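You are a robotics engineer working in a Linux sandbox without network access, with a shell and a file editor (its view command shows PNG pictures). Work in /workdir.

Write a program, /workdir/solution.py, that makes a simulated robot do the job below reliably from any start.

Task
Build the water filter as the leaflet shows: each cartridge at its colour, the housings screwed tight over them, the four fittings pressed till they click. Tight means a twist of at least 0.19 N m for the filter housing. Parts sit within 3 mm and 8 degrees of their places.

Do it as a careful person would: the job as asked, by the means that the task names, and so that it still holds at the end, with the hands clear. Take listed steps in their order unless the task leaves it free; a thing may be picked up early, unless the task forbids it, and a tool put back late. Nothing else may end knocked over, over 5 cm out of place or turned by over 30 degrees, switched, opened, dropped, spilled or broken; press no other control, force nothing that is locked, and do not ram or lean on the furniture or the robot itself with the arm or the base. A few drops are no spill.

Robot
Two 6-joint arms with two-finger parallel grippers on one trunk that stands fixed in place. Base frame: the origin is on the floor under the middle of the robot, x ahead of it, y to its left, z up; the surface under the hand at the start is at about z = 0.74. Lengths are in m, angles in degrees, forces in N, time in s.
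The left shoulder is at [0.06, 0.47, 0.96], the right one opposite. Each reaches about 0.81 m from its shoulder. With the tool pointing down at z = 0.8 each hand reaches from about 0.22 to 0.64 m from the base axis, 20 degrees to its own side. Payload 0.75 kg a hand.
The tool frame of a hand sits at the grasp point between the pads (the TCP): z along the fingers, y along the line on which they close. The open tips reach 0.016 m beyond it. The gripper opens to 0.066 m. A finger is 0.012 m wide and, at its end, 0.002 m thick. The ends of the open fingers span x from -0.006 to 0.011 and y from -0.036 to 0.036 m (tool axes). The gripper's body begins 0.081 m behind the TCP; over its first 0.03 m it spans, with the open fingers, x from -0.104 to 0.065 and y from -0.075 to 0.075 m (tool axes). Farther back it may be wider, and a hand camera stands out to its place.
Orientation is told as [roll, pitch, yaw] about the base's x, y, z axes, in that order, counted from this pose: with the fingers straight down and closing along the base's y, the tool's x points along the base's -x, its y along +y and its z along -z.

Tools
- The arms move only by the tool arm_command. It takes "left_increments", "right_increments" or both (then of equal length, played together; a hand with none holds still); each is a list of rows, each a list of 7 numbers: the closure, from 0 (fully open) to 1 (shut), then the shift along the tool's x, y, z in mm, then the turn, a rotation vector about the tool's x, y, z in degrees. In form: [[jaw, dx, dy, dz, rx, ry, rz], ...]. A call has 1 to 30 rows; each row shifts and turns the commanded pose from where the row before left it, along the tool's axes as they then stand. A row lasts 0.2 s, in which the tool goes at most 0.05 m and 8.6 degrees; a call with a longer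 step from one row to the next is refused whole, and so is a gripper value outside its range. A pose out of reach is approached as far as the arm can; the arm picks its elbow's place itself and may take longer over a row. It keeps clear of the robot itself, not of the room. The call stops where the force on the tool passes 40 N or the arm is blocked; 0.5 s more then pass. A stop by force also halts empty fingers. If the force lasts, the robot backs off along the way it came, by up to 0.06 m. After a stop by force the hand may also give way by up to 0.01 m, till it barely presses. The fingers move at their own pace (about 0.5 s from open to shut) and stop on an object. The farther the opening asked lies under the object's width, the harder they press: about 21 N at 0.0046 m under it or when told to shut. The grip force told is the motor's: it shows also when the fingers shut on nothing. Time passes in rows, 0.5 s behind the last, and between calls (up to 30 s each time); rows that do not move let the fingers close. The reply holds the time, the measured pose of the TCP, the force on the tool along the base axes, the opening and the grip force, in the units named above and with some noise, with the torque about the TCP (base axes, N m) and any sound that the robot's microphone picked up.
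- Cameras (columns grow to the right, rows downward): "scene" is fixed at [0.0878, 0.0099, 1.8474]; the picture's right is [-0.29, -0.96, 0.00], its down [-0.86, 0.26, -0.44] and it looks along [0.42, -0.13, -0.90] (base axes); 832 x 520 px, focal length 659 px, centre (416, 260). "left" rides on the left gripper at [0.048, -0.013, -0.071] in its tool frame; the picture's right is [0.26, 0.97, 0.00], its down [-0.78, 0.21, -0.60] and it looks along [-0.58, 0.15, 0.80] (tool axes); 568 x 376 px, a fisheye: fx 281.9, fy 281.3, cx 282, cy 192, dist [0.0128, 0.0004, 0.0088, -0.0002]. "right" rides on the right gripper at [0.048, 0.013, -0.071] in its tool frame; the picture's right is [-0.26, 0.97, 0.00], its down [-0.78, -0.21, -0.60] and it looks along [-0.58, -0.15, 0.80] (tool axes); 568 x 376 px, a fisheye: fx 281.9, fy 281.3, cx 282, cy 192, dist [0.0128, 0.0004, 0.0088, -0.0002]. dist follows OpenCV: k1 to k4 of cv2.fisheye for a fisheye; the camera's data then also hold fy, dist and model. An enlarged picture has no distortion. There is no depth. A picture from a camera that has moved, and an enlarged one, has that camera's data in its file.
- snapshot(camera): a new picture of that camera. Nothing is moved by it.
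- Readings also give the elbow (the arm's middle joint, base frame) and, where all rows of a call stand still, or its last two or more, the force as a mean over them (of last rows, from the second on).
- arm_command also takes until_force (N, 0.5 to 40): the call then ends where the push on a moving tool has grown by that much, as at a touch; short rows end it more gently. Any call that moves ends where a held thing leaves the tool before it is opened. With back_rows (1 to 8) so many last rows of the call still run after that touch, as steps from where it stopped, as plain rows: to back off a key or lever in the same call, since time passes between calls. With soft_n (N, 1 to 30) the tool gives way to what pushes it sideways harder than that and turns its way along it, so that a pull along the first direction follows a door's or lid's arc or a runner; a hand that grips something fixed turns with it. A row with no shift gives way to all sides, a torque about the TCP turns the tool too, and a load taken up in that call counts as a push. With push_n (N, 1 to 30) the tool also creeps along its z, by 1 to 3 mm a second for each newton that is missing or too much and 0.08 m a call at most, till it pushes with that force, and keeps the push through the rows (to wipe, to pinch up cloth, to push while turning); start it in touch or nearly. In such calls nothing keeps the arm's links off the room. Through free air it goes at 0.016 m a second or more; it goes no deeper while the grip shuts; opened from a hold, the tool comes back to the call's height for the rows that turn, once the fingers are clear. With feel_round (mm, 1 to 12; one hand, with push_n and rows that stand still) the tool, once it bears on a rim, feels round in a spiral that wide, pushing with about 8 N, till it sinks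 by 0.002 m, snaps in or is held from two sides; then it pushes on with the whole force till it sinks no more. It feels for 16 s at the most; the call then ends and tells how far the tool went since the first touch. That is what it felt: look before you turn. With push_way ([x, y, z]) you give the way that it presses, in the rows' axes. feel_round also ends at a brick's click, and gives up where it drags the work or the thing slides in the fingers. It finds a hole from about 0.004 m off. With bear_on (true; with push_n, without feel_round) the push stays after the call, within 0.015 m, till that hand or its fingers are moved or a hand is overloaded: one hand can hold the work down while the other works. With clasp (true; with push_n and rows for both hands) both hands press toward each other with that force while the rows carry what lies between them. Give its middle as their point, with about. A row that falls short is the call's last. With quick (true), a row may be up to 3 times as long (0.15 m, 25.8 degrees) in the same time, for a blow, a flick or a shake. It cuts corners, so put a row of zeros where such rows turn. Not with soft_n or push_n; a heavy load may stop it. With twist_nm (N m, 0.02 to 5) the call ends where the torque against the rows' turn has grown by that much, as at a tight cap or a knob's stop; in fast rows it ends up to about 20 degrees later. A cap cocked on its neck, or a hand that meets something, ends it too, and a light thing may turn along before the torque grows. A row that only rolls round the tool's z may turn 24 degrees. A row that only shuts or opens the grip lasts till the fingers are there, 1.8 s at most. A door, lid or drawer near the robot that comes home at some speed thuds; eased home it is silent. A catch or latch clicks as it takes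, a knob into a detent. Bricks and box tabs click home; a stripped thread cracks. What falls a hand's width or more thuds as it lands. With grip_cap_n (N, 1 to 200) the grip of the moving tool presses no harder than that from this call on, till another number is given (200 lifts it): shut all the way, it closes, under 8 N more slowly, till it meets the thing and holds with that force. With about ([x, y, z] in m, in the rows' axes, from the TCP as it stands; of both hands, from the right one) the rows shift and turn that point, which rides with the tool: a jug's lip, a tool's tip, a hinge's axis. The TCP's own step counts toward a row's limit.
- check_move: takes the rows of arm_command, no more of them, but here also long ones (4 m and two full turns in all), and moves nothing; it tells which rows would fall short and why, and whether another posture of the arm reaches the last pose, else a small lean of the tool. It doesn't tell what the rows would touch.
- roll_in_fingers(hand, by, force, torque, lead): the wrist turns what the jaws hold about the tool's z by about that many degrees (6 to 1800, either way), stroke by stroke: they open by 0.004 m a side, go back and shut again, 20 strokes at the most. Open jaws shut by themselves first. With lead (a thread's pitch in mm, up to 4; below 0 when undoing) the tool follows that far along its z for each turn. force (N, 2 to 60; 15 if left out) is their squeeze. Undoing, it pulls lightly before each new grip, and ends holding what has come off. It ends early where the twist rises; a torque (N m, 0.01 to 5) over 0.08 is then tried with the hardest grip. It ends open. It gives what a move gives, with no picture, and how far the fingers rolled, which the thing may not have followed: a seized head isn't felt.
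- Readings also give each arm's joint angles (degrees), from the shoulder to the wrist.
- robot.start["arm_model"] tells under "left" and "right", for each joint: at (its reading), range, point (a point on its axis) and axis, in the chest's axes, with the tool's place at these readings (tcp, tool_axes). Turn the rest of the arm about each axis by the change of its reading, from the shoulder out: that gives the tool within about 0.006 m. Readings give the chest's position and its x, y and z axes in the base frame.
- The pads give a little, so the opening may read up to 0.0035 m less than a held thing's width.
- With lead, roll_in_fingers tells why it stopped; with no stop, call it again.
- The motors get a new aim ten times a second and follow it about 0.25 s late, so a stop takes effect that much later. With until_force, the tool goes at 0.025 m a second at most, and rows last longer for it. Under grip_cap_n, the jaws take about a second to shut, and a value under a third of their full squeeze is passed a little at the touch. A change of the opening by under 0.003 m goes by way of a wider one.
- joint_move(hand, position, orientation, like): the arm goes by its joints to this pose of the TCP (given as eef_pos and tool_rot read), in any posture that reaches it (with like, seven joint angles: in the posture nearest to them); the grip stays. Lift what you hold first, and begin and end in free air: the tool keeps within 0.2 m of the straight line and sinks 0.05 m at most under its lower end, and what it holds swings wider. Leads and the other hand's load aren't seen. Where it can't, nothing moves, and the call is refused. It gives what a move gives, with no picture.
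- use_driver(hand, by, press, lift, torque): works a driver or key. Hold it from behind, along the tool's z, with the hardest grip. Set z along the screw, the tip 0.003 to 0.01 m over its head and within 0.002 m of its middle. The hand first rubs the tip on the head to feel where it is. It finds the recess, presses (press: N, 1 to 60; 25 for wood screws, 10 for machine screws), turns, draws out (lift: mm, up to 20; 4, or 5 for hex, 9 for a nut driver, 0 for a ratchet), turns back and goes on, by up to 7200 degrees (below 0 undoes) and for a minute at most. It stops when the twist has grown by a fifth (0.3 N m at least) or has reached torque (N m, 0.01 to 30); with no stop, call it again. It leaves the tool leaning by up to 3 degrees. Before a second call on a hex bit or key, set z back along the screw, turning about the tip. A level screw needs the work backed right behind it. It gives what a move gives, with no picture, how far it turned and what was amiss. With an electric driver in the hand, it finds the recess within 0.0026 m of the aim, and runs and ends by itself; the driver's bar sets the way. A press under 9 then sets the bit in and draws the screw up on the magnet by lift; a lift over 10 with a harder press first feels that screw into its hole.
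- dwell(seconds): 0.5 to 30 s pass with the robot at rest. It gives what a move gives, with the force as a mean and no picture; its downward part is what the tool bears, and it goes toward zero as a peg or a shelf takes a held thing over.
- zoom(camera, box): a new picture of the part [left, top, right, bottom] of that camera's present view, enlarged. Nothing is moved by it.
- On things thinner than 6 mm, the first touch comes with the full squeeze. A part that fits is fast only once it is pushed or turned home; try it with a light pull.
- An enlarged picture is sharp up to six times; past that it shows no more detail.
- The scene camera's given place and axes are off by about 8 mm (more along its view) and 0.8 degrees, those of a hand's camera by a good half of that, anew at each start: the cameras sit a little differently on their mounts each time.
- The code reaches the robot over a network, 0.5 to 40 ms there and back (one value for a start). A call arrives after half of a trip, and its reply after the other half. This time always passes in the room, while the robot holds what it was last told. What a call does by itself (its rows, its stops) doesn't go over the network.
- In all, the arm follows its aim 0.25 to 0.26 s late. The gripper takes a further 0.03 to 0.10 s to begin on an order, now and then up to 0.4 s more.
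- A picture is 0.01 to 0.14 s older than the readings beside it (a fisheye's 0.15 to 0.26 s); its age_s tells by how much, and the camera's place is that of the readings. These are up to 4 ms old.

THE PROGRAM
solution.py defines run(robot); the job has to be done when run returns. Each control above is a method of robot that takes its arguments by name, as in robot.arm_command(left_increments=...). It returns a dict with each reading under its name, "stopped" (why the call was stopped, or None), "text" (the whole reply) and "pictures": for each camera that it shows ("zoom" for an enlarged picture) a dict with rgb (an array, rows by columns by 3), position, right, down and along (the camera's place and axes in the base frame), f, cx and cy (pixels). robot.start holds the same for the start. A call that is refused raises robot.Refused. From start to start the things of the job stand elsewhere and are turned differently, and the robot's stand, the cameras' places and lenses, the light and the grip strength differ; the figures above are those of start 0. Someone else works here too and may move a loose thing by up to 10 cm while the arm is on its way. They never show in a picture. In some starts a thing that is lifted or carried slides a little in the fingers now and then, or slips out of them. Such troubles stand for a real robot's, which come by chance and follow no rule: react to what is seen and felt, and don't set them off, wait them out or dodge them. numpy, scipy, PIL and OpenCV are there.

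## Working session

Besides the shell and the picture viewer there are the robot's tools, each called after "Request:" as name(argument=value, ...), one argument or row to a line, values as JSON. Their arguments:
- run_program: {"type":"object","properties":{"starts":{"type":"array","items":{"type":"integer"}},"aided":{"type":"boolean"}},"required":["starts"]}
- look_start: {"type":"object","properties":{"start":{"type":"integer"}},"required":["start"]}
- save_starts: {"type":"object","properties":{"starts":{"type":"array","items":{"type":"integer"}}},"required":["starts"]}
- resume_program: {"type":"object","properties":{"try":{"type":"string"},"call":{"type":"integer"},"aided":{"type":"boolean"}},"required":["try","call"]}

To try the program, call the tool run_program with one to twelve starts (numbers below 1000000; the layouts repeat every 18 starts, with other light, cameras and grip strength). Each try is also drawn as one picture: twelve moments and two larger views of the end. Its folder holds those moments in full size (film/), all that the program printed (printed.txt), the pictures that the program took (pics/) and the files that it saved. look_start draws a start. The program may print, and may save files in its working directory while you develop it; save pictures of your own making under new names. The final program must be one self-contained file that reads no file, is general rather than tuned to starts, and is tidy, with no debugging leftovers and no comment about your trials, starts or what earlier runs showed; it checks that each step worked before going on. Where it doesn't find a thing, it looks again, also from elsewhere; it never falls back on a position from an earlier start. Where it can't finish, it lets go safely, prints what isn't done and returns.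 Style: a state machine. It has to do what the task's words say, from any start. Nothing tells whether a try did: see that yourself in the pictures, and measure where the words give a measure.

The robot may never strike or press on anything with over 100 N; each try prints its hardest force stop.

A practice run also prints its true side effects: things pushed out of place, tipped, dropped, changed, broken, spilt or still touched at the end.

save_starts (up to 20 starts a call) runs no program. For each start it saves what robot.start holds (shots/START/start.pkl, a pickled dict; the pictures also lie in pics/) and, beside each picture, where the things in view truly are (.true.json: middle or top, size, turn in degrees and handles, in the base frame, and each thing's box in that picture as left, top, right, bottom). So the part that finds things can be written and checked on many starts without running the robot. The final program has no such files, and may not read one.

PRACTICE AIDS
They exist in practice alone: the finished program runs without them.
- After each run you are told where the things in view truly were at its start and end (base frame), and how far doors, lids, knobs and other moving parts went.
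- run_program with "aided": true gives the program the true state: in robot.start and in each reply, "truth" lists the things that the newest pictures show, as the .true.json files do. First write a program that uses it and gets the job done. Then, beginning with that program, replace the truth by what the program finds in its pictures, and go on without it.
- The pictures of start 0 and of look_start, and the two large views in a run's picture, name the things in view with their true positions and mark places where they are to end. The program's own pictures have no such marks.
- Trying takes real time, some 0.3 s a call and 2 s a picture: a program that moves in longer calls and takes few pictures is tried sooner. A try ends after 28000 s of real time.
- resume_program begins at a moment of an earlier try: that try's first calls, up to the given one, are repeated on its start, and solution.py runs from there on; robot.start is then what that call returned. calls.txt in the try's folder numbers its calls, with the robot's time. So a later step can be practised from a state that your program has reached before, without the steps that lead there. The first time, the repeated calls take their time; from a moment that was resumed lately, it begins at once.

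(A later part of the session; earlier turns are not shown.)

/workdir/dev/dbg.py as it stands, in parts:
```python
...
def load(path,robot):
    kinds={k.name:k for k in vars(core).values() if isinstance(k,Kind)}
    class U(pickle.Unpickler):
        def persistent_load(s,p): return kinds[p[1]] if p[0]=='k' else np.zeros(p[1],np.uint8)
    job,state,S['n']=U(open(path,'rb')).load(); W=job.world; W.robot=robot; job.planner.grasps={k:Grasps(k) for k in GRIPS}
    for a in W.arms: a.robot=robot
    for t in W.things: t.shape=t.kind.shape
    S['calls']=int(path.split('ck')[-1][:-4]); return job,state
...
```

```bash
cd /workdir; cat src/j_job.py dev/dbg.py dev/plan.py dev/show.sh dev/all.sh build.py
```

```text
# ----------------------------------------------------------------------------- state machine

@dataclass(eq=False)
class Step:
    """One thing to be done; steps of one stage may be taken in any order."""
    stage: int
    kind: Kind
    seat: Seat
    thing: Thing = None     # the part, once it sits in this place
    turned: float = 0.0     # how far a housing has been screwed on
    proofs: int = 0         # strokes in a row that found it tight
    done: bool = False


class Job:
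    """Each state is a method that returns the next state, or None at the end."""

    PATIENCE = 14           # setbacks and legs that one step may take

    def __init__(self, robot):
        self.world = World(robot)
        self.planner = Planner(self.world)
        self.mover = Mover(self.world, self.planner)
        self.skills = Skills(self.world, self.planner)
        self.steps = [Step(0, kind, seat) for kind, seat in CARTRIDGE_SEATS.items()]
        self.steps += [Step(1, HOUSING, seat) for seat in HOUSING_SEATS]
        self.steps += [Step(2 + number, kind, seat) for number, (kind, seat) in enumerate(FITTING_SEATS.items())]
        self.step = self.leg = self.drag = self.stroke = None
        self.efforts, self.drags_left, self.ready = 0, 3, False
        self.fixed, self.searched, self.board_home = [], [], None

    def run(self, state):
        while state is not None:
            try:
                state = state()
            except (Setback, self.world.robot.Refused) as trouble:
                print(f"Setback: {trouble}.")
                self.efforts += 1
                state = self.choose if self.efforts < self.PATIENCE + 3 else self.report

    def holding(self):
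        return self.leg is not None and self.leg.arm.held is not None

    def loose(self, kind=None):
        return [part for part in self.world.parts if part.parent is None and kind in (None, part.kind)]

    def due(self):
        """The steps that may be taken now; of the housings, the farthest comes first."""
        left = [step for step in self.steps if not step.done]
        due = [step for step in left if step.thing is not None] or [step for step in left if step.stage == left[0].stage]
        if due and due[0].kind is HOUSING:
            places = [apply(self.world.base.pose, step.seat.pose[:3, 3]) for step in due]
            return [due[np.argmax([norm(place - self.skills.nearest_arm(place).shoulder) for place in places])]]
        return due

    # -- finding things

    def look_round(self):
        """Clears the view and finds everything whose place isn't known."""
        world = self.world
        for arm in world.arms:
            self.skills.park(arm)
        world.survey()
        if not (world.base.known and world.board.known):
            raise Setback("the base or its board is not to be seen")
        return self.choose if self.holding() or all(part.known for part in world.parts) else self.search

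    def search(self):
        """Looks with the hand cameras, in one more place, for parts that the scene camera doesn't show."""
        world = self.world
        kinds = [step.kind for step in self.due()] if self.ready else GRIPS
        missing = [part for part in self.loose() if not part.known and part.kind in kinds]
        spots = [apply(world.board.pose, (x, y, 0)) for x in (-0.38, -0.19, 0, 0.19, 0.38) for y in (-0.14, 0.02, 0.18)]
        left = [number for number in range(len(spots)) if number not in self.searched]
        if not missing or not self.ready:
            self.searched = []
            return self.plan
        if not left:
            self.searched = []
            self.efforts += 3
            raise Setback(f"the {missing[0].kind.name} is not to be found")
        self.searched.append(min(left, key=lambda number: norm(spots[number] - missing[0].middle)))
        spot = spots[self.searched[-1]]
        arm = self.skills.aim_camera(spot, 0.24)
        if arm is not None:
            view = arm.look(cube(spot, 0.15))
            for part in missing:
                world.find(view, part, spot)
        return self.search

    # -- deciding

    def choose(self):
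        """Checks that things still are where they were."""
        world = self.world
        if self.holding():
            self.skills.check_hold(self.leg)
            self.leg.failures += 1
            if self.leg.failures > 2 or self.efforts >= self.PATIENCE:
                return self.set_down
            return self.put if world.base.known else self.look_round
        if not self.due() or self.efforts >= self.PATIENCE:
            return self.finish
        if world.base.known:
            world.refresh()
        kinds = [step.kind for step in self.due()] if self.ready else GRIPS
        if not (world.base.known and world.board.known) or any(not part.known for part in self.loose() if part.kind in kinds):
            return self.look_round
        return self.plan

    def plan(self):
        """Plans the next leg of the job."""
        if not self.ready:
            return self.make_room
        due = self.due()
        if due[0].thing is not None:
            self.step = due[0]
            return self.screw
        choices = [(step, part) for step in due for part in self.loose(step.kind) if part.known]
        legs = [(leg, step) for step, part in choices for leg in [self.best_leg(part, step.seat)] if leg is not None]
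        if not legs:
            part = choices[self.efforts % len(choices)][1]
            arm = self.skills.aim_camera(part.middle, 0.13 + part.radius)
            if arm is not None:
                self.skills.see_loose(arm, part)
            raise Setback(f"no way to take the {part.kind.name}")
        self.leg, self.step = min(legs, key=lambda entry: entry[0].cost)
        return self.pick

    def best_leg(self, part, seat):
        """A cartridge that lies may be stood up on either end."""
        leg = self.planner.next_leg(part, seat)
        if part.kind in CARTRIDGE_SEATS and part.pose[2, 2] < 0.7:
            flip = frame(UPSIDE_DOWN, 2 * part.pivot)
            part.local = part.local @ flip
            other = self.planner.next_leg(part, seat)
            if other is not None and (leg is None or other.cost < leg.cost):
                return other
            part.local = part.local @ flip
        return leg

    def make_room(self):
        """Before the work: the base within easy reach, and the small parts clear of it."""
        world = self.world
        self.skills.call(self.skills.nearest_arm(world.base.middle))
        if self.board_home is None:
            self.board_home = world.board.middle
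        may_drag = self.drags_left and self.efforts < 8 and norm(world.board.middle - self.board_home) < 0.022
        self.drag = self.mover.plan(self.fixed) if may_drag else None
        if self.drag and not self.drag.blockers:
            return self.move_base
        if self.drag:
            parts, path = self.drag.blockers, self.drag.path
        else:
            parts = [part for part in self.loose() if part.known and part.kind in FITTING_SEATS and part not in self.fixed]
            parts, path = [part for part in parts if self.planner.is_crowded(part)], [world.base.pose]
        if not parts or self.efforts > 10:
            self.ready, self.efforts = True, 0
            return self.choose
        seat = next(step.seat for step in self.steps if step.kind is parts[0].kind)
        self.leg = self.planner.next_leg(parts[0], seat, path)
        if self.leg is None:
            self.fixed.append(parts[0])
            return self.make_room
        return self.pick

    # -- acting

    def move_base(self):
        self.skills.drag(self.drag)
        self.drags_left -= 1
        self.world.board.known = False
        return self.look_round

    def pick(self):
        self.skills.pick(self.leg)
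        return self.put

    def put(self):
        self.leg.arm.clicked = False
        self.skills.put(self.leg)
        return self.seat if self.leg.stop.support is self.world.base else self.release

    def set_down(self):
        """Puts down a part that can't go where it was meant to."""
        leg, planner = self.leg, self.planner
        level = [stop for stop in planner.stopovers(leg.thing, planner.obstacles(leg.thing)) if stop.support is None]
        stop = planner.fit_stop(leg, level + [leg.origin])
        if stop is not None and leg.failures < 6:
            leg.stop = stop
            self.skills.put(leg)
        return self.release

    def release(self):
        """Leaves a part at a stop on its way."""
        leg = self.leg
        self.efforts += 1
        self.skills.leave(leg)
        leg.thing.pass_to(None)
        leg.thing.loosen(spread(1 * MM, tilt=3 * DEG))
        self.skills.see_loose(leg.arm, leg.thing)
        return self.choose

    def seat(self):
        """Leaves a part on the base, a fitting pressed home, and checks how it sits."""
        leg, step, part = self.leg, self.step, self.leg.thing
        if step.kind in FITTING_SEATS:
            self.skills.press(leg)
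        self.skills.leave(leg)
        step.thing = part
        try:
            seen = self.skills.see_seated(leg.arm, part)
        except Setback:
            seen = None
        if not self.sits_well(step, seen) or (step.kind in FITTING_SEATS and not leg.arm.clicked):
            step.thing = None
            part.pass_to(None)
            raise Setback(f"the {part.kind.name} does not sit in its place")
        part.put(step.seat.pose, spread(0.5 * MM, tilt=0.5 * DEG), self.world.base)
        if step.kind is not HOUSING:
            step.done, self.efforts = True, 0
        return self.choose

    @staticmethod
    def sits_well(step, seen):
        miss = inverse(step.seat.pose) @ step.thing.local
        offset = apply(miss, step.thing.pivot) - step.thing.pivot
        turned = not step.kind.round and abs(heading(miss[:3, 0])) > 6.5 * DEG
        return seen is not False and norm(offset[:2]) < 6 * MM and offset[2] < 6 * MM and miss[2, 2] > np.cos(8 * DEG) and not turned

    def screw(self):
        """Brings a hand to a housing that stands on its thread."""
        place = self.step.seat.place
        inside = [step.thing for step in self.steps if step.seat.place == place]
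        self.stroke = self.planner.best_stroke(self.world.base.pose, place, self.planner.obstacles(*inside))
        if self.stroke is None:
            raise Setback("no room to turn the housing")
        self.skills.span(self.stroke)
        return self.turn

    def turn(self):
        """One stroke.  The housing is tight once two grips in a row have found it so."""
        step = self.step
        angle, tight = self.skills.turn(self.stroke, None if step.proofs else LOOSE_THREAD - step.turned)
        step.turned += angle
        step.proofs = step.proofs + 1 if tight else 0
        if step.proofs < 2 and step.turned < 2 * LOOSE_THREAD:
            return self.turn
        self.skills.let_go(self.stroke.arm, OPEN)
        if step.proofs < 2:
            step.thing.pass_to(None)
            step.thing, step.turned, step.proofs = None, 0.0, 0
            self.efforts += 3
            raise Setback("a housing does not get tight")
        step.thing.local = raised(step.seat.pose, -5.8 * MM)
        step.done, self.efforts = True, 0
        return self.choose

    # -- ending

    def finish(self):
        for arm in self.world.arms:
            self.skills.park(arm)
        return self.report

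    def report(self):
        left = [step.kind.name for step in self.steps if not step.done]
        print(f"Not done: {', '.join(left)}." if left else "The filter is built.")


def run(robot):
    job = Job(robot)
    job.run(job.look_round)
"""dev hooks: logging, overlays, checkpoints. Nothing here goes into the final file."""
import sys,core,pickle,time,os,traceback,builtins
from core import *
import shapefit
np.set_printoptions(precision=1,suppress=True,linewidth=220)
S=dict(n=0,calls=0,job=None,t=0,f=None,last=None,verbose=False)
def log(*a,show=False):
    if S['f'] is None: S['f']=open('log.txt','a')
    print(f"[{S['calls']} t{S['t']:.0f}]",*a,file=S['f'],flush=True)
    if show or S['verbose']: builtins.print(f"[{S['calls']}]",*a)
core.print=lambda *a: log(*a,show=not str(a[0]).startswith('Setback'))
class Rob:
    def __init__(s,r): s._r=r; s.start=r.start; s.Refused=r.Refused
    def __getattr__(s,k):
        f=getattr(s._r,k)
        def g(**kw):
            r=f(**kw); S['calls']+=1; S['t']=r.get('time_s') or S['t']
            if r.get('truth'): S['truth']=r['truth']; pickle.dump((S['calls'],r['truth']),open('truth.pkl','ab'))
            h=[l[:170] for l in r['text'].split('\n') if not l.startswith(('time_s','left_','right_','chest','stops so','stopped')) and 'joints allow' not in l] if k not in('zoom','snapshot') else []
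            if h or r.get('stopped'): log('  !!',*h,(r.get('stopped') or '')[:110])
            return r
        return g
def wrap_(cls,name,before=None,after=None):
    f=getattr(cls,name)
    def g(self,*a,**k):
        if before: before(self,*a,**k)
        r=f(self,*a,**k)
        if after: after(r,self,*a,**k)
        return r
    g.__name__=name; setattr(cls,name,g)
def keep(r,self,*a,**k): S['last']=(self,r)
wrap_(Fitter,'refine',after=keep)
def m0(self,view,thing,*a,**k): S['last']=None; S['p0']=inverse(view.camera.pose)@thing.pose; S['c0']=view.camera.pose
def m1(r,self,view,thing,*a,**k):
    if S['last'] is None: log('    see',thing.kind.name,r); return
    F,m=S['last']; tw=twist_between(S['c0']@S['p0'],m.pose,apply(m.pose,thing.pivot)); S['n']+=1
    log(f"    see#{S['n']}",thing.kind.name,r,f'sup {m.support:.2f} n {m.count} st {m.strain:.1f}',tw[:3]/MM,tw[3:]/DEG)
    if view.camera is not self.camera or not r:
        try: cv2.imwrite(f"v{S['n']:03d}.jpg",shapefit.draw(F,m.pose,crop=False,size=568)[...,::-1],[1,80])
        except Exception as e: log('draw',e)
wrap_(World,'measure',m0,m1)
def line1(r,self,goal,*a,**k):
    t=twist_between(goal,self.pose,goal[:3,3]); log('   line z',round(goal[2,3],4),'err',t[:3]/MM,t[3:]/DEG,'F',self.reply[self.side+'_contact_force'])
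wrap_(Arm,'line',after=line1)
def cmd1(r,s,aims,rest=0,**k):
    pickle.dump((S['calls'],s.side,s.aim,s.readings,S.get('prev'),rest,s.aim_known,s.reply[s.side+'_contact_force'],s.reply[s.side+'_wrist_torque'],s.held is not None,sys._getframe(2).f_code.co_name),open('cmd.pkl','ab'))
wrap_(Arm,'command',lambda s,*a,**k:S.update(prev=(s.aim,s.readings)),cmd1)
def go1(r,self,arm,q):
    goal=arm.tool_at(q); t=twist_between(goal,arm.pose,goal[:3,3]); log('   go',arm.side,(q/DEG).round().astype(int),'err',t[:3]/MM,t[3:]/DEG)
wrap_(Skills,'go',after=go1)
wrap_(Arm,'grip',after=lambda r,s,o,**k: log('   grip',round(o,4),'gap',s.gap,s.reply[s.side+'_finger_force'],'F',s.reply[s.side+'_contact_force']))
def push1(r,s,force,*a,**k):
    th=s.held; log('   push',force,'F',s.reply[s.side+'_contact_force'],'' if th is None else (inverse(S['job'].world.base.pose)@th.pose)[:3,3]/MM)
wrap_(Arm,'push',after=push1)
wrap_(Skills,'lower',after=lambda r,s,leg,*a: log('  lower ->',round(r/MM,1),'off',(inverse(leg.stop.pose)@leg.thing.pose)[:3,3]/MM))
def seated(r,s,arm,th): log('  seated',th.kind.name,r,th.local[:3,3]/MM,'tilt %.1f yaw %.1f'%(np.degrees(np.arccos(min(th.local[2,2],1))),heading(th.local[:3,0])/DEG))
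wrap_(Skills,'see_seated',after=seated)
wrap_(World,'is_there',after=lambda r,s,v,th: r is False and log('    not there',th.kind.name,round(S['last'][1].support,2),S['last'][1].count))
wrap_(Planner,'best_stroke',after=lambda r,*a: log('  stroke',r and (r.arm.side,round(r.lean/DEG),round((r.first-r.last)/DEG))))
wrap_(Skills,'swing',after=lambda r,s,st,az,**k: log('   swing at %.0f twist %.2f'%(st.at/DEG,st.arm.twist/np.cos(st.lean)),'F',st.arm.force,'err',(apply(st.arm.pose,PINCH)-apply(s.screw_tool(st,st.at),PINCH))/MM))
wrap_(Skills,'turn',after=lambda r,s,st,*a: log('  turn %.0f+%.0f'%(S['job'].step.turned/DEG,r[0]/DEG),r[1]))
def fol(r,s,path,*a,**k):
    if 'load' in k: log('   drag err',(s.pose[:3,3]-s.tool_at(path[-1])[:3,3])/MM,'F',s.force,'gap',s.gap)
wrap_(Arm,'follow',after=fol)
def places(r,w): log('  survey',*[f"{t.kind.name.split()[-1][:3]}{'' if t.known else '?'}({t.middle[0]*1e3:.0f},{t.middle[1]*1e3:.0f},{t.middle[2]*1e3:.0f};{np.degrees(np.arccos(np.clip(t.pose[2,2],-1,1))):.0f})" for t in w.things],'yaw %.0f'%(heading(w.base.pose[:,0])/DEG))
wrap_(World,'survey',after=places)
def desc(leg):
    a=leg.thing.pose@leg.grasp; T=leg.stop.pose@leg.grasp; s=leg.stop.support
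    return f"{leg.thing.kind.name} {leg.arm.side} w{leg.width/MM:.0f} {np.degrees(np.arccos(-a[2,2])):.0f}>{np.degrees(np.arccos(-T[2,2])):.0f} {'table' if s is None else s.kind.name} c{leg.cost:.1f}"
def save(job,state):
    W=job.world; rb=W.robot; W.robot=None; P=job.planner.grasps; job.planner.grasps=None
    for a in W.arms: a.robot=None
    class Pk(pickle.Pickler):
        def persistent_id(s,o):
            if isinstance(o,Kind): return ('k',o.name)
            if isinstance(o,np.ndarray) and o.ndim==3 and o.dtype==np.uint8: return ('z',o.shape)
    Pk(open(f"ck{S['calls']}.pkl",'wb')).dump((job,state,S['n']))
    W.robot=rb; job.planner.grasps=P
    for a in W.arms: a.robot=rb
def load(path,robot):
    kinds={k.name:k for k in vars(core).values() if isinstance(k,Kind)}
    class U(pickle.Unpickler):
        def persistent_load(s,p): return kinds[p[1]] if p[0]=='k' else np.zeros(p[1],np.uint8)
    job,state,S['n']=U(open(path,'rb')).load(); W=job.world; W.robot=robot; job.planner.grasps={k:Grasps(k) for k in GRIPS}
    for a in W.arms: a.robot=robot
    for t in W.things: t.shape=t.kind.shape
    S['calls']=int(path.split('ck')[-1][:-4]); return job,state
class Halt(BaseException): pass
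def hook_states(until):
    for name in [n for n,f in vars(Job).items() if callable(f) and n in STATES]:
        def b(self,name=name):
            if until and until(self,name): raise Halt
            log(name.upper(),desc(self.leg) if name=='pick' else (self.drag.arm.side,self.drag.move.round(3).tolist()) if name=='move_base' else ''); save(self,name)
        wrap_(Job,name,b)
STATES='look_round choose pick put screw finish inspect move_base search set_down seat release'.split()
def main(robot,ck=None,until=None,verbose=False):
    S['verbose']=verbose; R=Rob(robot); t=time.time(); c=time.process_time(); hook_states(until)
    try:
        if ck: job,state=load(ck,R); S['job']=job; job.run(getattr(job,state))
        else: job=S['job']=Job(R); job.run(job.look_round)
    except Halt: pass
    except Exception: log(traceback.format_exc()[-700:],show=True)
    log(f"END t{S['t']:.0f} real {time.time()-t:.0f} cpu {time.process_time()-c:.0f}",''.join('x' if s.done else '.' for s in S['job'].steps),'setbacks',open('log.txt').read().count('Setback:'),show=True)
from fake import *
def load(n):
    R=type('R',(),{})(); R.start=pickle.load(open(f'/workdir/shots/{n}/start.pkl','rb')); W=World(R); poses,W.clothes=pickle.load(open(f'w{n}.pkl','rb'))
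    for th,(k,p) in zip(W.things,poses): th.known=k; th.put(p,spread(.002))
    return W
def desc(leg,th):
    if leg is None: return 'NONE'
    a=th.pose@leg.grasp; T=leg.stop.pose@leg.grasp
    return f"{leg.arm.side[0]}{np.degrees(np.arccos(-a[2,2])):.0f}>{np.degrees(np.arccos(-T[2,2])):.0f}{'t' if leg.stop.support is None else 'h' if leg.stop.support.kind is BOARD else ''}"
def seat_of(th): return CARTRIDGE_SEATS.get(th.kind) or FITTING_SEATS.get(th.kind) or HOUSING_SEATS[1]
nm=lambda th: th.kind.name.split()[-1][:2]
def prepare(W,P,out):
    M=Mover(W,P); fixed=[]
    for k in range(9):
        d=M.plan(fixed)
        if d is None: break
        if d.blockers:
            th=d.blockers[0]; leg=P.next_leg(th,seat_of(th),d.path); out.append(f'clear-{nm(th)}:{desc(leg,th)}')
            if leg is None: fixed.append(th)
            else: th.put(leg.stop.pose,spread(.001))
        else:
            T=W.base.pose@d.grasp; W.base.put(d.path[2],spread(.001)); out.append(f'DRAG-{d.arm.side[0]}{np.degrees(np.arccos(-T[2,2])):.0f}({d.move[0]*100:.0f},{d.move[1]*100:.0f})')
    for th in W.parts[6:]:
        if P.is_crowded(th):
            leg=P.next_leg(th,seat_of(th),[W.base.pose]); out.append(f'early-{nm(th)}:{desc(leg,th)}')
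            if leg: th.put(leg.stop.pose,spread(.001))
    out.append(f'@{W.base.pose[0,3]:.2f},{W.base.pose[1,3]:.2f},{heading(W.base.pose[:,0])/DEG:.0f}')
if __name__=='__main__':
  P=None
  for n in map(int,sys.argv[1:]):
    W=load(n); t=time.time()
    if P is None: P=Planner(W)
    P.world=W; out=[]; prepare(W,P,out); out.append(f'{time.time()-t:.0f}s')
    def do(th,seat):
        o=[]
        for k in range(4):
            leg=P.next_leg(th,seat); o.append(desc(leg,th)+(f'({leg.cost:.1f})' if leg and k==0 else ''))
            if leg is None or leg.stop.support is W.base: break
            th.put(leg.stop.pose,spread(.001))
        th.put(seat.pose,spread(.001),W.base); out.append(nm(th)+':'+','.join(o))
    for th in W.parts[:3]: do(th,CARTRIDGE_SEATS[th.kind])
    seats=sorted(HOUSING_SEATS,key=lambda s:-norm(apply(W.base.pose,s.pose[:3,3])-W.arms[0].shoulder))
    for th,seat in zip(sorted(W.parts[3:6],key=lambda t:t.middle[0]),seats):
        do(th,seat); inner=[c for c in W.parts[:3] if CARTRIDGE_SEATS[c.kind].place==seat.place]
        s=P.best_stroke(W.base.pose,seat.place,P.obstacles(th,*inner)); out.append('[NONE]' if s is None else f'[{s.arm.side[0]}{s.lean/DEG:.0f}/{(s.first-s.last)/DEG:.0f}]')
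    for th in W.parts[6:]: do(th,FITTING_SEATS[th.kind])
    print(n,f'{time.time()-t:.0f}s',*out,flush=True)
# usage: show.sh RUN START [from call] [to call] [pattern]
awk -v a=${3:-0} -v b=${4:-99999} '{n=substr($1,2)+0; if(n>=a&&n<=b)print}' /workdir/runs/$1_start$2/log.txt | grep -E "${5:-PICK|Setback|MOVE_|SET_DOWN|SEARCH|seated|stroke|END|heard: (pop|thud|crack)|Traceback}" | sed 's/  */ /g' | cut -c1-${W:-130}
(python3 $1 0 1 2 3 4 6 7 > /tmp/a.txt 2>&1 &  python3 $1 8 10 11 14 15 16 17 > /tmp/b.txt 2>&1; wait); cat /tmp/a.txt /tmp/b.txt | cut -c1-420
import glob,sys
src=''.join(open(f).read() for f in sorted(glob.glob('/workdir/src/*.py')))
open('/workdir/dev/core.py','w').write(src)
if len(sys.argv)>1 and sys.argv[1]=='final': open('/workdir/solution.py','w').write(src)
```

```bash
cd /workdir; sh dev/show.sh 020 14 | head -120
```

```text
[31 t53] PICK vent stopper right w16 12>12 board c2.1
[55 t82] PICK spout right w25 42>51 board c6.6
[104 t139] Setback: the spout can't be put there as it is held.
[104 t139] Setback: the spout can't be put there as it is held.
[104 t139] SET_DOWN 
[112 t151] PICK spout right w25 39>58 board c6.7
[180 t231] Setback: the spout does not go in.
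[235 t284] Setback: the spout does not go in.
[235 t284] SET_DOWN 
[243 t296] PICK spout right w25 40>58 board c6.5
[317 t379] Setback: the spout does not go in.
[372 t435] Setback: the spout does not go in.
[372 t435] SET_DOWN 
[381 t446] PICK sediment cartridge left w39 33>34 filter base c0.2
[417 t507] seated sediment cartridge True [-84.5 24.5 10.2] tilt 0.8 yaw 104.8
[418 t507] PICK carbon cartridge left w39 66>65 filter base c2.0
[441 t545] seated carbon cartridge True [-0.6 23.8 11.5] tilt 0.1 yaw 127.3
[442 t545] PICK fine cartridge left w39 50>51 table c2.8
[461 t574] PICK fine cartridge right w39 23>24 filter base c0.1
[488 t613] seated fine cartridge True [85. 23.8 9.9] tilt 0.2 yaw 0.2
[489 t613] PICK housing right w54 58>58 filter base c0.7
[515 t655] seated housing True [-85.6 23.1 9.9] tilt 0.2 yaw 0.5
[516 t655] stroke ('left', 46, 80)
[535 t698] Setback: the fingers missed the housing.
[536 t698] stroke ('left', 46, 70)
[578 t761] PICK housing right w54 34>35 filter base c0.3
[603 t800] seated housing True [ 0.8 29.6 -2.1] tilt 1.4 yaw 104.7
[603 t800] Setback: the housing does not sit in its place.
[604 t800] PICK housing right w54 34>35 filter base c0.3
[624 t824] seated housing True [ 0. 25.2 -0.8] tilt 2.7 yaw 135.3
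[625 t824] stroke ('right', 38, 95)
[736 t1018] PICK housing right w54 34>34 filter base c0.1
[773 t1060] seated housing True [85.8 22.3 10.2] tilt 0.9 yaw 76.8
[774 t1060] stroke ('right', 30, 135)
[818 t1126] PICK vent stopper right w16 23>24 filter base c0.1
[827 t1137] Setback: the fingers missed the vent stopper.
[828 t1137] PICK vent stopper right w16 21>24 filter base c0.2
[836 t1145] Setback: the fingers missed the vent stopper.
[837 t1145] PICK vent stopper right w16 24>24 filter base c0.2
[846 t1155] Setback: the fingers missed the vent stopper.
[847 t1155] PICK vent stopper right w16 21>24 filter base c0.2
[855 t1166] Setback: the fingers missed the vent stopper.
[856 t1166] PICK vent stopper right w16 25>24 filter base c0.2
[865 t1178] Setback: the fingers missed the vent stopper.
[866 t1178] PICK vent stopper right w16 21>24 filter base c0.2
[871 t1185] Setback: the vent stopper is not where it was.
[880 t1190] PICK vent stopper right w16 6>24 filter base c0.1
[884 t1198] Setback: the vent stopper is not where it was.
[893 t1204] PICK vent stopper right w16 6>24 filter base c0.1
[895 t1210] Setback: the vent stopper needs another grasp.
[896 t1210] PICK vent stopper right w16 18>24 filter base c0.2
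[906 t1226] Setback: the fingers missed the vent stopper.
[907 t1226] PICK vent stopper right w16 20>24 filter base c0.2
[911 t1229] Setback: the vent stopper is not where it was.
[922 t1237] PICK vent stopper right w16 6>24 filter base c0.1
[924 t1244] Setback: the vent stopper needs another grasp.
[925 t1244] PICK vent stopper right w16 23>24 filter base c0.2
[936 t1258] Setback: the fingers missed the vent stopper.
[937 t1258] PICK vent stopper right w16 24>24 filter base c0.2
[947 t1270] Setback: the fingers missed the vent stopper.
[948 t1270] PICK vent stopper right w16 24>24 filter base c0.2
[958 t1285] Setback: the fingers missed the vent stopper.
[959 t1289] END t1289 real 3717 cpu 155 xxxxxx.... setbacks 22
```

```bash
cd /workdir; sh dev/show.sh 020 11 | tail -50
```

```text
[33 t50] PICK sediment cartridge right w39 25>24 filter base c0.0
[58 t80] seated sediment cartridge True [-85.7 25.9 10. ] tilt 0.7 yaw 0.2
[59 t80] PICK carbon cartridge left w39 57>58 filter base c0.8
[103 t147] seated carbon cartridge True [-0.4 23.9 10.7] tilt 0.2 yaw -89.7
[104 t147] PICK fine cartridge left w39 43>43 table c2.3
[123 t172] PICK fine cartridge right w39 12>12 filter base c0.0
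[146 t208] seated fine cartridge True [88.3 25.7 9.6] tilt 1.5 yaw -0.1
[147 t208] PICK housing right w54 12>12 filter base c0.0
[170 t239] seated housing True [85.2 23.6 9.8] tilt 0.3 yaw 15.0
[171 t239] stroke ('right', 0, 320)
[224 t305] PICK housing right w54 12>12 filter base c0.0
[248 t338] seated housing True [-0.9 23.7 10.2] tilt 0.4 yaw 30.1
[249 t338] stroke ('right', 0, 320)
[301 t404] PICK housing right w54 34>34 table c3.8
[319 t432] PICK housing left w54 47>43 filter base c0.5
[345 t474] Setback: the base is not where it was.
[367 t516] seated housing True [-86.3 24.8 9.1] tilt 0.4 yaw 15.1
[368 t516] stroke ('right', 0, 315)
[423 t595] PICK vent stopper right w16 12>12 filter base c0.1
[447 t624] seated vent stopper True [-42.8 -38.8 -10.1] tilt 1.2 yaw 44.5
[448 t624] PICK tap knob right w26 12>12 filter base c0.3
[470 t648] seated tap knob True [ 42.7 -36. 1.4] tilt 0.4 yaw -60.1
[471 t648] PICK inlet elbow right w34 41>48 board c3.8
[502 t693] PICK inlet elbow right w34 7>8 filter base c0.3
[524 t719] seated inlet elbow True [-103.8 -38.7 -9.3] tilt 0.8 yaw -179.9
[525 t719] PICK spout right w25 36>51 board c3.4
[593 t806] Setback: the spout does not go in.
[646 t860] Setback: the spout does not go in.
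[646 t860] SET_DOWN 
[655 t875] PICK spout right w25 41>58 board c3.7
[679 t907] PICK spout right w25 40>34 filter base c0.9
[682 t918] Setback: the spout needs another grasp.
[683 t918] PICK spout right w9 14>1 filter base c2.2
[703 t942] Setback: the spout can't be put there as it is held.
[703 t942] Setback: the spout can't be put there as it is held.
[703 t942] SET_DOWN 
[711 t955] PICK spout right w25 36>34 filter base c0.4
[713 t959] Setback: the spout is not where it was.
[721 t963] PICK spout right w25 33>50 board c4.1
[730 t989] Setback: the spout slipped out of the fingers.
[732 t990] Setback: the arm was stopped on its way.
[741 t994] PICK spout right w25 32>50 board c3.8
[807 t1086] Setback: the spout does not go in.
[869 t1150] Setback: the spout does not go in.
[869 t1150] SET_DOWN 
[878 t1171] END t1171 real 3455 cpu 198 xxxxxxxxx. setbacks 11
```

```bash
cd /workdir; W=150 sh dev/show.sh 020 11 525 596 . | head -75
```

```text
[525 t719] PICK spout right w25 36>51 board c3.4
[527 t738] go right [ 20 52 64 31 36 137] err [-1.7 -1.3 -0.6] [-0. 0.4 0.1]
[528 t738] see#184 spout True sup 0.90 n 312 st 2.5 [ 6.2 -2.7 -9.2] [ 0.5 -3.7 0.8]
[529 t739] line z 0.8057 err [-1.3 0.7 -1. ] [-0.2 0.3 0.1] F [8.5, 1.8, -2.4]
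[530 t741] line z 0.7787 err [-1.8 2. -1.6] [ 0.2 -0.1 0.2] F [-6.8, -2.3, 3.2]
[531 t741] see#185 spout True sup 0.90 n 307 st 1.2 [-0.1 -0.5 -1.1] [0.7 1.6 0.3]
[532 t742] line z 0.7597 err [ 0.8 -0.4 2.5] [ 0.2 -0.1 -0.2] F [-8.8, -2.4, 5.2]
[533 t743] line z 0.7597 err [1.1 0.2 2.6] [ 0.1 -0.4 0.1] F [-5.1, -2.1, 5.7]
[534 t744] line z 0.7597 err [1.2 0.2 2.5] [ 0.2 -0.3 -0.1] F [-6.4, -3.9, 7.4]
[535 t745] grip 0 gap 0.0234 33.0 F [-7.0, -2.7, 4.4]
[536 t747] line z 0.8057 err [-1.7 -1.7 -4.9] [-0.8 0.2 0.1] F [8.6, 1.5, -4.0]
[537 t747] see#186 spout True sup 0.94 n 249 st 0.7 [-0.3 0.1 0.4] [ 1.7 1.1 -0.1]
[537 t747] PUT 
[539 t756] go right [ 70 47 80 -74 30 98] err [-1.7 0.7 -5.3] [-0.6 -0.1 0.4]
[540 t756] see#187 board True sup 0.92 n 413 st 1.5 [-0.4 -0. -0.6] [-0.1 -0. 0.3]
[540 t756] see#188 spout True sup 0.93 n 201 st 0.8 [0.2 0.3 0. ] [-0.9 1.1 0.3]
[541 t757] line z 0.8197 err [-1.2 0.3 -2.8] [-0.1 0.1 -0. ] F [3.5, 7.4, -4.9]
[542 t757] see#189 board True sup 0.91 n 421 st 2.4 [1. 0.1 0.5] [ 0.1 -0.1 -0.2]
[542 t757] see#190 spout True sup 0.93 n 202 st 1.5 [ 1.7 0.7 -0.7] [-0.6 1.8 0.2]
[543 t759] line z 0.8033 err [-0.9 -2.3 -4.4] [-0.7 0.1 0. ] F [0.6, -0.6, 1.5]
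[544 t759] see#191 board True sup 0.94 n 336 st 3.2 [ 0.1 -1.1 -0.5] [-0.2 -0.1 0.3]
[544 t759] see#192 spout True sup 0.92 n 203 st 0.3 [0.1 0. 0. ] [ 0. -0.1 0.4]
[545 t760] line z 0.7993 err [ 0.1 -0.3 0. ] [ 0.1 0. -0. ] F [-0.2, 1.6, 1.0]
[546 t762] line z 0.7917 err [0.8 2.4 7.1] [ 0.5 -0.2 -0. ] F [-1.5, -6.6, 6.7]
[546 t762] lower -> 13.6 off [-1.9 2.1 13.6]
[547 t763] line z 0.8096 err [-0.5 0.8 1.4] [ 0. -0.1 -0.1] F [2.5, 7.1, -5.3]
[548 t763] see#193 board True sup 0.93 n 407 st 2.3 [ 0.4 0.9 -0. ] [ 0.2 0.1 -0.2]
[548 t763] see#194 spout True sup 0.92 n 211 st 0.9 [ 1.4 0.7 -0.3] [-0.4 0.9 0.6]
[549 t765] line z 0.82 err [-1. 0.6 -0.8] [ 0. 0. -0.1] F [3.1, 6.2, -4.8]
[550 t765] see#195 board True sup 0.93 n 428 st 1.2 [0.3 0.4 0. ] [ 0.1 0. -0. ]
[550 t765] see#196 spout True sup 0.92 n 201 st 2.5 [-3.3 -1.3 0.4] [ 1.4 -3.6 -0.8]
[551 t766] line z 0.8204 err [-0.6 0.3 1.7] [ 0.2 -0.1 0.1] F [-0.8, 0.3, -4.0]
[552 t766] see#197 board True sup 0.93 n 385 st 1.7 [-0.5 0.1 -0.7] [0.1 0.2 0.2]
[552 t766] see#198 spout True sup 0.92 n 200 st 0.4 [-0.3 -0.1 0.1] [-0.1 0.2 -0.3]
[553 t768] line z 0.8033 err [-0.7 0.5 0.6] [-0.1 0.2 0. ] F [-2.6, -3.7, 2.2]
[554 t768] see#199 board True sup 0.93 n 324 st 1.1 [0.5 0.2 0.3] [ 0. -0.1 -0. ]
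[554 t768] see#200 spout True sup 0.94 n 199 st 0.6 [-0.2 -0.1 0.2] [-0.1 0.5 -0. ]
[555 t770] line z 0.8039 err [-0.8 -0.8 -3. ] [-0.2 0.1 0.1] F [0.7, 0.6, 1.1]
[556 t771] line z 0.8039 err [-0.5 -0.9 -1.2] [-0.3 0.1 0.1] F [0.2, 0.6, -3.2]
[557 t772] line z 0.7921 err [1.5 2.2 6.7] [ 0.5 -0.4 -0.1] F [-2.8, -7.5, 6.2]
[557 t772] lower -> 13.2 off [-1.3 2.8 13.2]
[558 t774] line z 0.81 err [ 0.4 -0.7 0.1] [ 0.1 -0.1 0. ] F [3.3, 6.4, -5.6]
[559 t774] see#201 board True sup 0.93 n 390 st 0.6 [ 0.4 -0.1 0.1] [ 0. -0. 0.1]
[559 t774] see#202 spout True sup 0.93 n 202 st 0.5 [ 0.4 0.2 -0.1] [-0.4 0.7 0.3]
[560 t775] line z 0.8201 err [-0.5 0.9 -0.8] [ 0.2 0.2 -0.2] F [3.4, 6.6, -4.2]
[561 t775] see#203 board True sup 0.94 n 401 st 0.5 [ 0.1 -0.2 -0.1] [ 0. -0. 0.1]
[561 t775] see#204 spout True sup 0.93 n 203 st 0.4 [ 0.2 0.1 -0. ] [-0.1 0.2 -0. ]
[562 t777] line z 0.803 err [-1.2 -0.1 -1.3] [-0.2 0.2 0.1] F [0.2, 0.4, 1.9]
[563 t777] see#205 board True sup 0.95 n 334 st 1.3 [-0.2 0.4 -0.4] [-0. -0. 0.1]
[563 t777] see#206 spout True sup 0.92 n 200 st 0.4 [ 0. 0. -0.] [ 0. -0. 0.1]
[564 t779] line z 0.7918 err [1.3 1.2 6.9] [ 0.5 -0.3 0.2] F [-2.1, -3.2, 7.0]
[564 t779] lower -> 13.4 off [-1. 0.7 13.4]
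[565 t780] line z 0.8098 err [ 0.2 0.2 -0.3] [ 0.1 -0.1 -0.1] F [3.2, 5.3, -4.6]
[566 t780] see#207 board True sup 0.94 n 391 st 1.1 [0.6 0. 0.2] [ 0.1 -0. -0.1]
[566 t780] see#208 spout True sup 0.92 n 200 st 0.8 [ 1.2 0.5 -0.4] [-0.3 0.7 0. ]
[567 t782] line z 0.8202 err [-0.8 -0.6 -1.2] [-0.5 0.2 -0.1] F [2.9, 5.2, -4.0]
[568 t782] see#209 board True sup 0.92 n 415 st 0.4 [ 0. -0.1 -0.1] [0. 0. 0.1]
[568 t782] see#210 spout True sup 0.92 n 199 st 0.4 [ 0.3 0.2 -0. ] [-0.1 -0. 0.6]
[569 t784] line z 0.8032 err [-0.1 0.7 -0.7] [ 0. -0.3 0.3] F [-1.5, -6.4, 2.3]
[570 t784] see#211 board True sup 0.93 n 356 st 0.7 [-0.1 0.3 -0.2] [ 0. -0. 0.]
[570 t784] see#212 spout True sup 0.92 n 200 st 0.4 [ 0.3 0.1 -0.1] [0.1 0. 0.5]
[571 t785] line z 0.8028 err [0.5 1.4 2. ] [ 0.1 -0.1 0.3] F [1.1, 0.0, -4.0]
[572 t786] line z 0.8028 err [-1.9 -2.1 -3.1] [-0.2 0.3 -0.2] F [-0.1, -4.3, 1.5]
[573 t788] line z 0.7921 err [0. 2.7 6.4] [ 0.5 -0.3 0. ] F [-3.1, -7.7, 5.6]
[573 t788] lower -> 12.9 off [-1.2 1.3 12.9]
[574 t789] line z 0.81 err [1. 0.7 1.5] [ 0.1 -0. -0.2] F [2.9, 6.8, -5.2]
[575 t789] see#213 board True sup 0.93 n 397 st 0.5 [0.4 0.1 0. ] [ 0. -0. 0.]
[575 t789] see#214 spout True sup 0.92 n 212 st 0.7 [ 1.1 0.5 -0.3] [-0.3 0.8 0.7]
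[576 t790] line z 0.8202 err [-1.7 -1. -1.8] [-0.3 0.3 0.2] F [2.3, 4.6, -4.0]
[577 t790] see#215 board True sup 0.93 n 419 st 0.3 [ 0. -0.1 -0.1] [0. 0. 0.]
[577 t790] see#216 spout True sup 0.92 n 204 st 0.3 [ 0.3 0.1 -0.1] [-0.1 0. 0.4]
[578 t792] line z 0.8033 err [-0.6 1.2 0.2] [ 0.2 -0.2 0.1] F [-2.7, -6.1, 3.3]
[579 t792] see#217 board True sup 0.93 n 347 st 0.3 [ 0.1 0.1 -0.1] [ 0. -0. 0.]
[579 t792] see#218 spout True sup 0.92 n 203 st 0.3 [0.3 0.1 0. ] [0.1 0. 0.6]
[580 t794] line z 0.8035 err [-1.2 1.1 -0. ] [0.4 0.1 0.2] F [-2.0, -6.8, 1.8]
```

```bash
cd /workdir/runs/020_start11; python3 -c "
import cv2,numpy as np
ims=[cv2.imread(f'v{n}.jpg') for n in (205,206)]
cv2.imwrite('/tmp/a.png',np.hstack(ims))
import pickle
f=open('truth.pkl','rb')
try:
  while 1:
    c,t=pickle.load(f)
    if c in (563,564,562): print(c,[x for x in t if 'spout' in str(x)[:60] or 'board' in str(x)[:60] or 'block' in str(x)[:60] or 'rack' in str(x)[:60]])
except EOFError: pass
"; ls pics | sed -n '1,3p'; ls pics | wc -l
```

```text
562 [{'name': 'spout', 'centre': [0.384, 0.073, 0.823], 'size': [0.025, 0.069, 0.11], 'yaw': 31.0, 'tilt': 3, 'foot_top_z': [0.767, 0.879]}, {'name': 'water filter parts board', 'centre': [0.48, -0.12, 0.752], 'size': [0.634, 0.34, 0.025], 'yaw': -90.0, 'tilt': 0, 'foot_top_z': [0.74, 0.765]}]
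563 [{'name': 'spout', 'centre': [0.384, 0.073, 0.823], 'size': [0.025, 0.069, 0.11], 'yaw': 31.0, 'tilt': 3, 'foot_top_z': [0.767, 0.879]}, {'name': 'water filter parts board', 'centre': [0.48, -0.12, 0.752], 'size': [0.634, 0.34, 0.025], 'yaw': -90.0, 'tilt': 0, 'foot_top_z': [0.74, 0.765]}]
564 [{'name': 'spout', 'centre': [0.384, 0.074, 0.82], 'size': [0.025, 0.069, 0.11], 'yaw': 31.0, 'tilt': 4, 'foot_top_z': [0.764, 0.876]}, {'name': 'water filter parts board', 'centre': [0.48, -0.12, 0.752], 'size': [0.634, 0.34, 0.025], 'yaw': -90.0, 'tilt': 0, 'foot_top_z': [0.74, 0.765]}]
000_left.json
000_left.png
000_right.json
560
```

View /tmp/a.png

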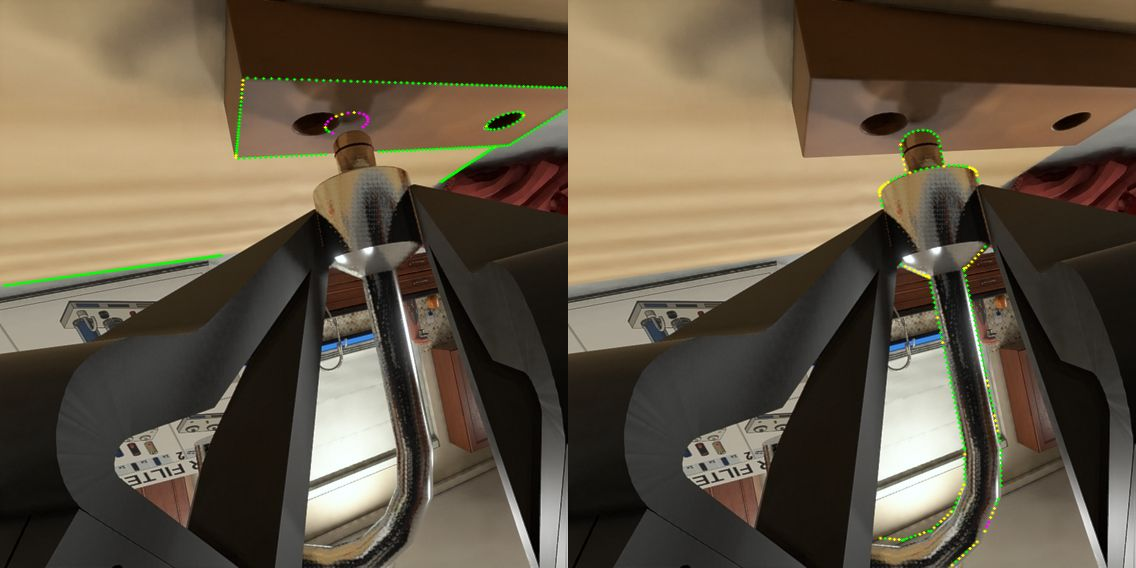

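```bash
cd /workdir; W=150 sh dev/show.sh 020 14 818 837 . | head -40; W=150 sh dev/show.sh 020 14 44 55 . | tail -14
```

```text
[818 t1126] PICK vent stopper right w16 23>24 filter base c0.1
[820 t1130] go right [28 37 80 2 85 -3] err [-1.6 -0.1 -2. ] [0. 0.5 0.3]
[821 t1130] see#348 vent stopper True sup 0.72 n 174 st 3.1 [ 1.7 -1.9 0.2] [ 0.2 -0.2 0.7]
[822 t1132] line z 0.8157 err [-1.9 -0.3 -1.6] [0. 0.4 0.2] F [1.1, 1.5, 2.3]
[823 t1132] see#349 vent stopper True sup 0.64 n 175 st 1.6 [-0. -0.6 -0. ] [ 0.1 -0.1 0. ]
[824 t1133] line z 0.7985 err [ 0. -0. -0.2] [-0.2 -0.1 -0.1] F [0.4, 0.2, 1.3]
[825 t1134] grip 0 gap 0.0 25.9 F [-2.0, -2.5, 4.4]
[826 t1135] grip 0.0304 gap 0.0301 0.1 F [0.5, 0.1, 1.6]
[827 t1137] line z 0.8424 err [ 1.3 0.5 -0.4] [0.1 0. 0.4] F [-1.0, 0.2, -2.6]
[827 t1137] Setback: the fingers missed the vent stopper.
[827 t1137] CHOOSE 
[828 t1137] PICK vent stopper right w16 21>24 filter base c0.2
[829 t1138] go right [ 34 35 84 -8 81 -25] err [-0.2 0. 0.7] [ 0.1 -0.3 -0.2]
[830 t1138] see#350 vent stopper True sup 0.73 n 224 st 1.7 [-0.8 -0.6 -0.2] [ 0.1 -0.1 0.1]
[831 t1140] line z 0.817 err [-0.7 -0.5 0.2] [-0.4 0. 0. ] F [1.1, 1.4, 2.2]
[832 t1140] see#351 vent stopper True sup 0.72 n 223 st 1.4 [-0.3 -0.1 -0.3] [ 0.1 -0.3 -0. ]
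[833 t1142] line z 0.7992 err [-1.1 0.7 -0.3] [-0. -0.3 -0. ] F [0.2, 0.9, 2.4]
[834 t1142] grip 0 gap 0.0 25.6 F [0.2, 0.2, 2.7]
[835 t1143] grip 0.0304 gap 0.0301 0.1 F [0.0, 0.7, 2.0]
[836 t1145] line z 0.843 err [-0.3 0.2 0.1] [ 0.4 -0.1 -0.1] F [1.7, -0.3, -3.2]
[836 t1145] Setback: the fingers missed the vent stopper.
[836 t1145] CHOOSE 
[837 t1145] PICK vent stopper right w16 24>24 filter base c0.2
[46 t72] see#27 board True sup 0.95 n 73 st 0.6 [-0.2 0.1 -0. ] [0. 0.1 0. ]
[46 t72] see#28 vent stopper True sup 0.86 n 82 st 0.6 [ 0. 0.1 -0.2] [ 0.1 0.8 -0.1]
[47 t73] line z 0.806 err [-0. -0.4 -1.9] [ 0.1 0.1 -0. ] F [5.3, 2.6, -2.7]
[48 t74] line z 0.806 err [-1.7 -0.3 -1.7] [-0.3 0.3 -0.1] F [1.9, 0.8, -3.4]
[49 t76] line z 0.7957 err [-0. 0.5 0. ] [ 0. 0.2 -0.1] F [-0.6, -0.5, 2.6]
[50 t77] line z 0.7853 err [0.2 0.5 2.9] [ 0.1 0. -0.2] F [0.2, 1.1, 7.0]
[50 t77] lower -> -1.1 off [ 0. 0.5 -1.1]
[50 t77] RELEASE 
[51 t78] push [-0. -0. -1.5] F [0.3, -0.6, 13.5] [ 204.8 -149.4 -31.1]
[52 t80] grip 0.0304 gap 0.0305 0.1 F [1.3, 0.7, 0.5]
[53 t82] line z 0.8332 err [ 0.2 -0.4 1.5] [ 0.1 -0. -0.1] F [-0.4, 0.2, -3.9]
[54 t82] see#29 vent stopper True sup 0.83 n 178 st 1.2 [ 0.3 -0.5 0.1] [2.1 2.5 0. ]
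[54 t82] CHOOSE 
[55 t82] PICK spout right w25 42>51 board c6.6
```

```bash
cd /workdir/runs/020_start14; python3 -c "
import cv2,numpy as np
ims=[cv2.imread(f'v{n}.jpg') for n in ('029',349)]
cv2.imwrite('/tmp/a.png',np.hstack(ims))
import pickle
f=open('truth.pkl','rb'); last=None
try:
  while 1:
    c,t=pickle.load(f)
    s=[(x['centre'],x['tilt']) for x in t if 'stopper' in x['name']]
    if s and s!=last: print(c,s,end='; '); last=s
except EOFError: pass
" | cut -c1-900; grep survey log.txt | cut -c1-400 | tail -3
```

```text
1 [([0.46, -0.134, 0.763], 0)]; 38 [([0.459, -0.133, 0.764], 0)]; 39 [([0.459, -0.133, 0.806], 0)]; 41 [([0.423, -0.273, 0.803], 3)]; 43 [([0.422, -0.275, 0.802], 0)]; 45 [([0.426, -0.276, 0.784], 1)]; 47 [([0.424, -0.276, 0.783], 2)]; 48 [([0.423, -0.276, 0.783], 1)]; 49 [([0.424, -0.275, 0.774], 2)]; 50 [([0.425, -0.275, 0.767], 1)]; 51 [([0.425, -0.275, 0.766], 0)]; 52 [([0.426, -0.275, 0.766], 0)]; 109 [([0.425, -0.275, 0.766], 0)]; 414 [([0.426, -0.275, 0.766], 0)]; 511 [([0.425, -0.275, 0.766], 0)]; 544 [([0.426, -0.276, 0.766], 0)]; 550 [([0.425, -0.277, 0.766], 0)]; 551 [([0.426, -0.277, 0.766], 0)]; 556 [([0.426, -0.279, 0.766], 0)]; 563 [([0.425, -0.279, 0.766], 0)]; 567 [([0.426, -0.279, 0.766], 0)]; 571 [([0.425, -0.279, 0.766], 0)]; 572 [([0.426, -0.279, 0.766], 0)]; 574 [([0.425, -0.279, 0.766], 0)]; 599 [([0.426, -0.279, 0.766], 0)]; 600 [([0.425, -0.279, 0.766], 0)]; 611 
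[879 t1190]   survey boa(526,-61,748;1) bas(566,-72,783;0) lea(904,50,872;2) car(591,-157,838;0) car(590,-71,839;0) car(589,15,839;0) hou(591,-157,840;0) hou(589,15,841;0) hou(590,-71,840;0) sto(415,-277,785;18) kno(329,-80,750;0) elb(383,60,758;90) spo(398,-50,761;99) yaw -89
[892 t1204]   survey boa(525,-61,748;1) bas(566,-72,783;0) lea(904,51,872;2) car(591,-157,838;0) car(590,-71,839;0) car(589,15,839;0) hou(591,-157,840;0) hou(589,15,841;0) hou(590,-71,840;0) sto(415,-277,785;19) kno(329,-80,750;0) elb(383,60,758;90) spo(398,-50,761;99) yaw -89
[921 t1237]   survey boa(525,-61,749;1) bas(566,-71,783;0) lea(904,51,872;2) car(591,-157,838;0) car(590,-71,839;0) car(589,15,839;0) hou(591,-157,840;0) hou(589,15,841;0) hou(590,-71,840;0) sto(414,-276,785;18) kno(329,-80,750;1) elb(382,61,758;90) spo(398,-50,761;99) yaw -89
```

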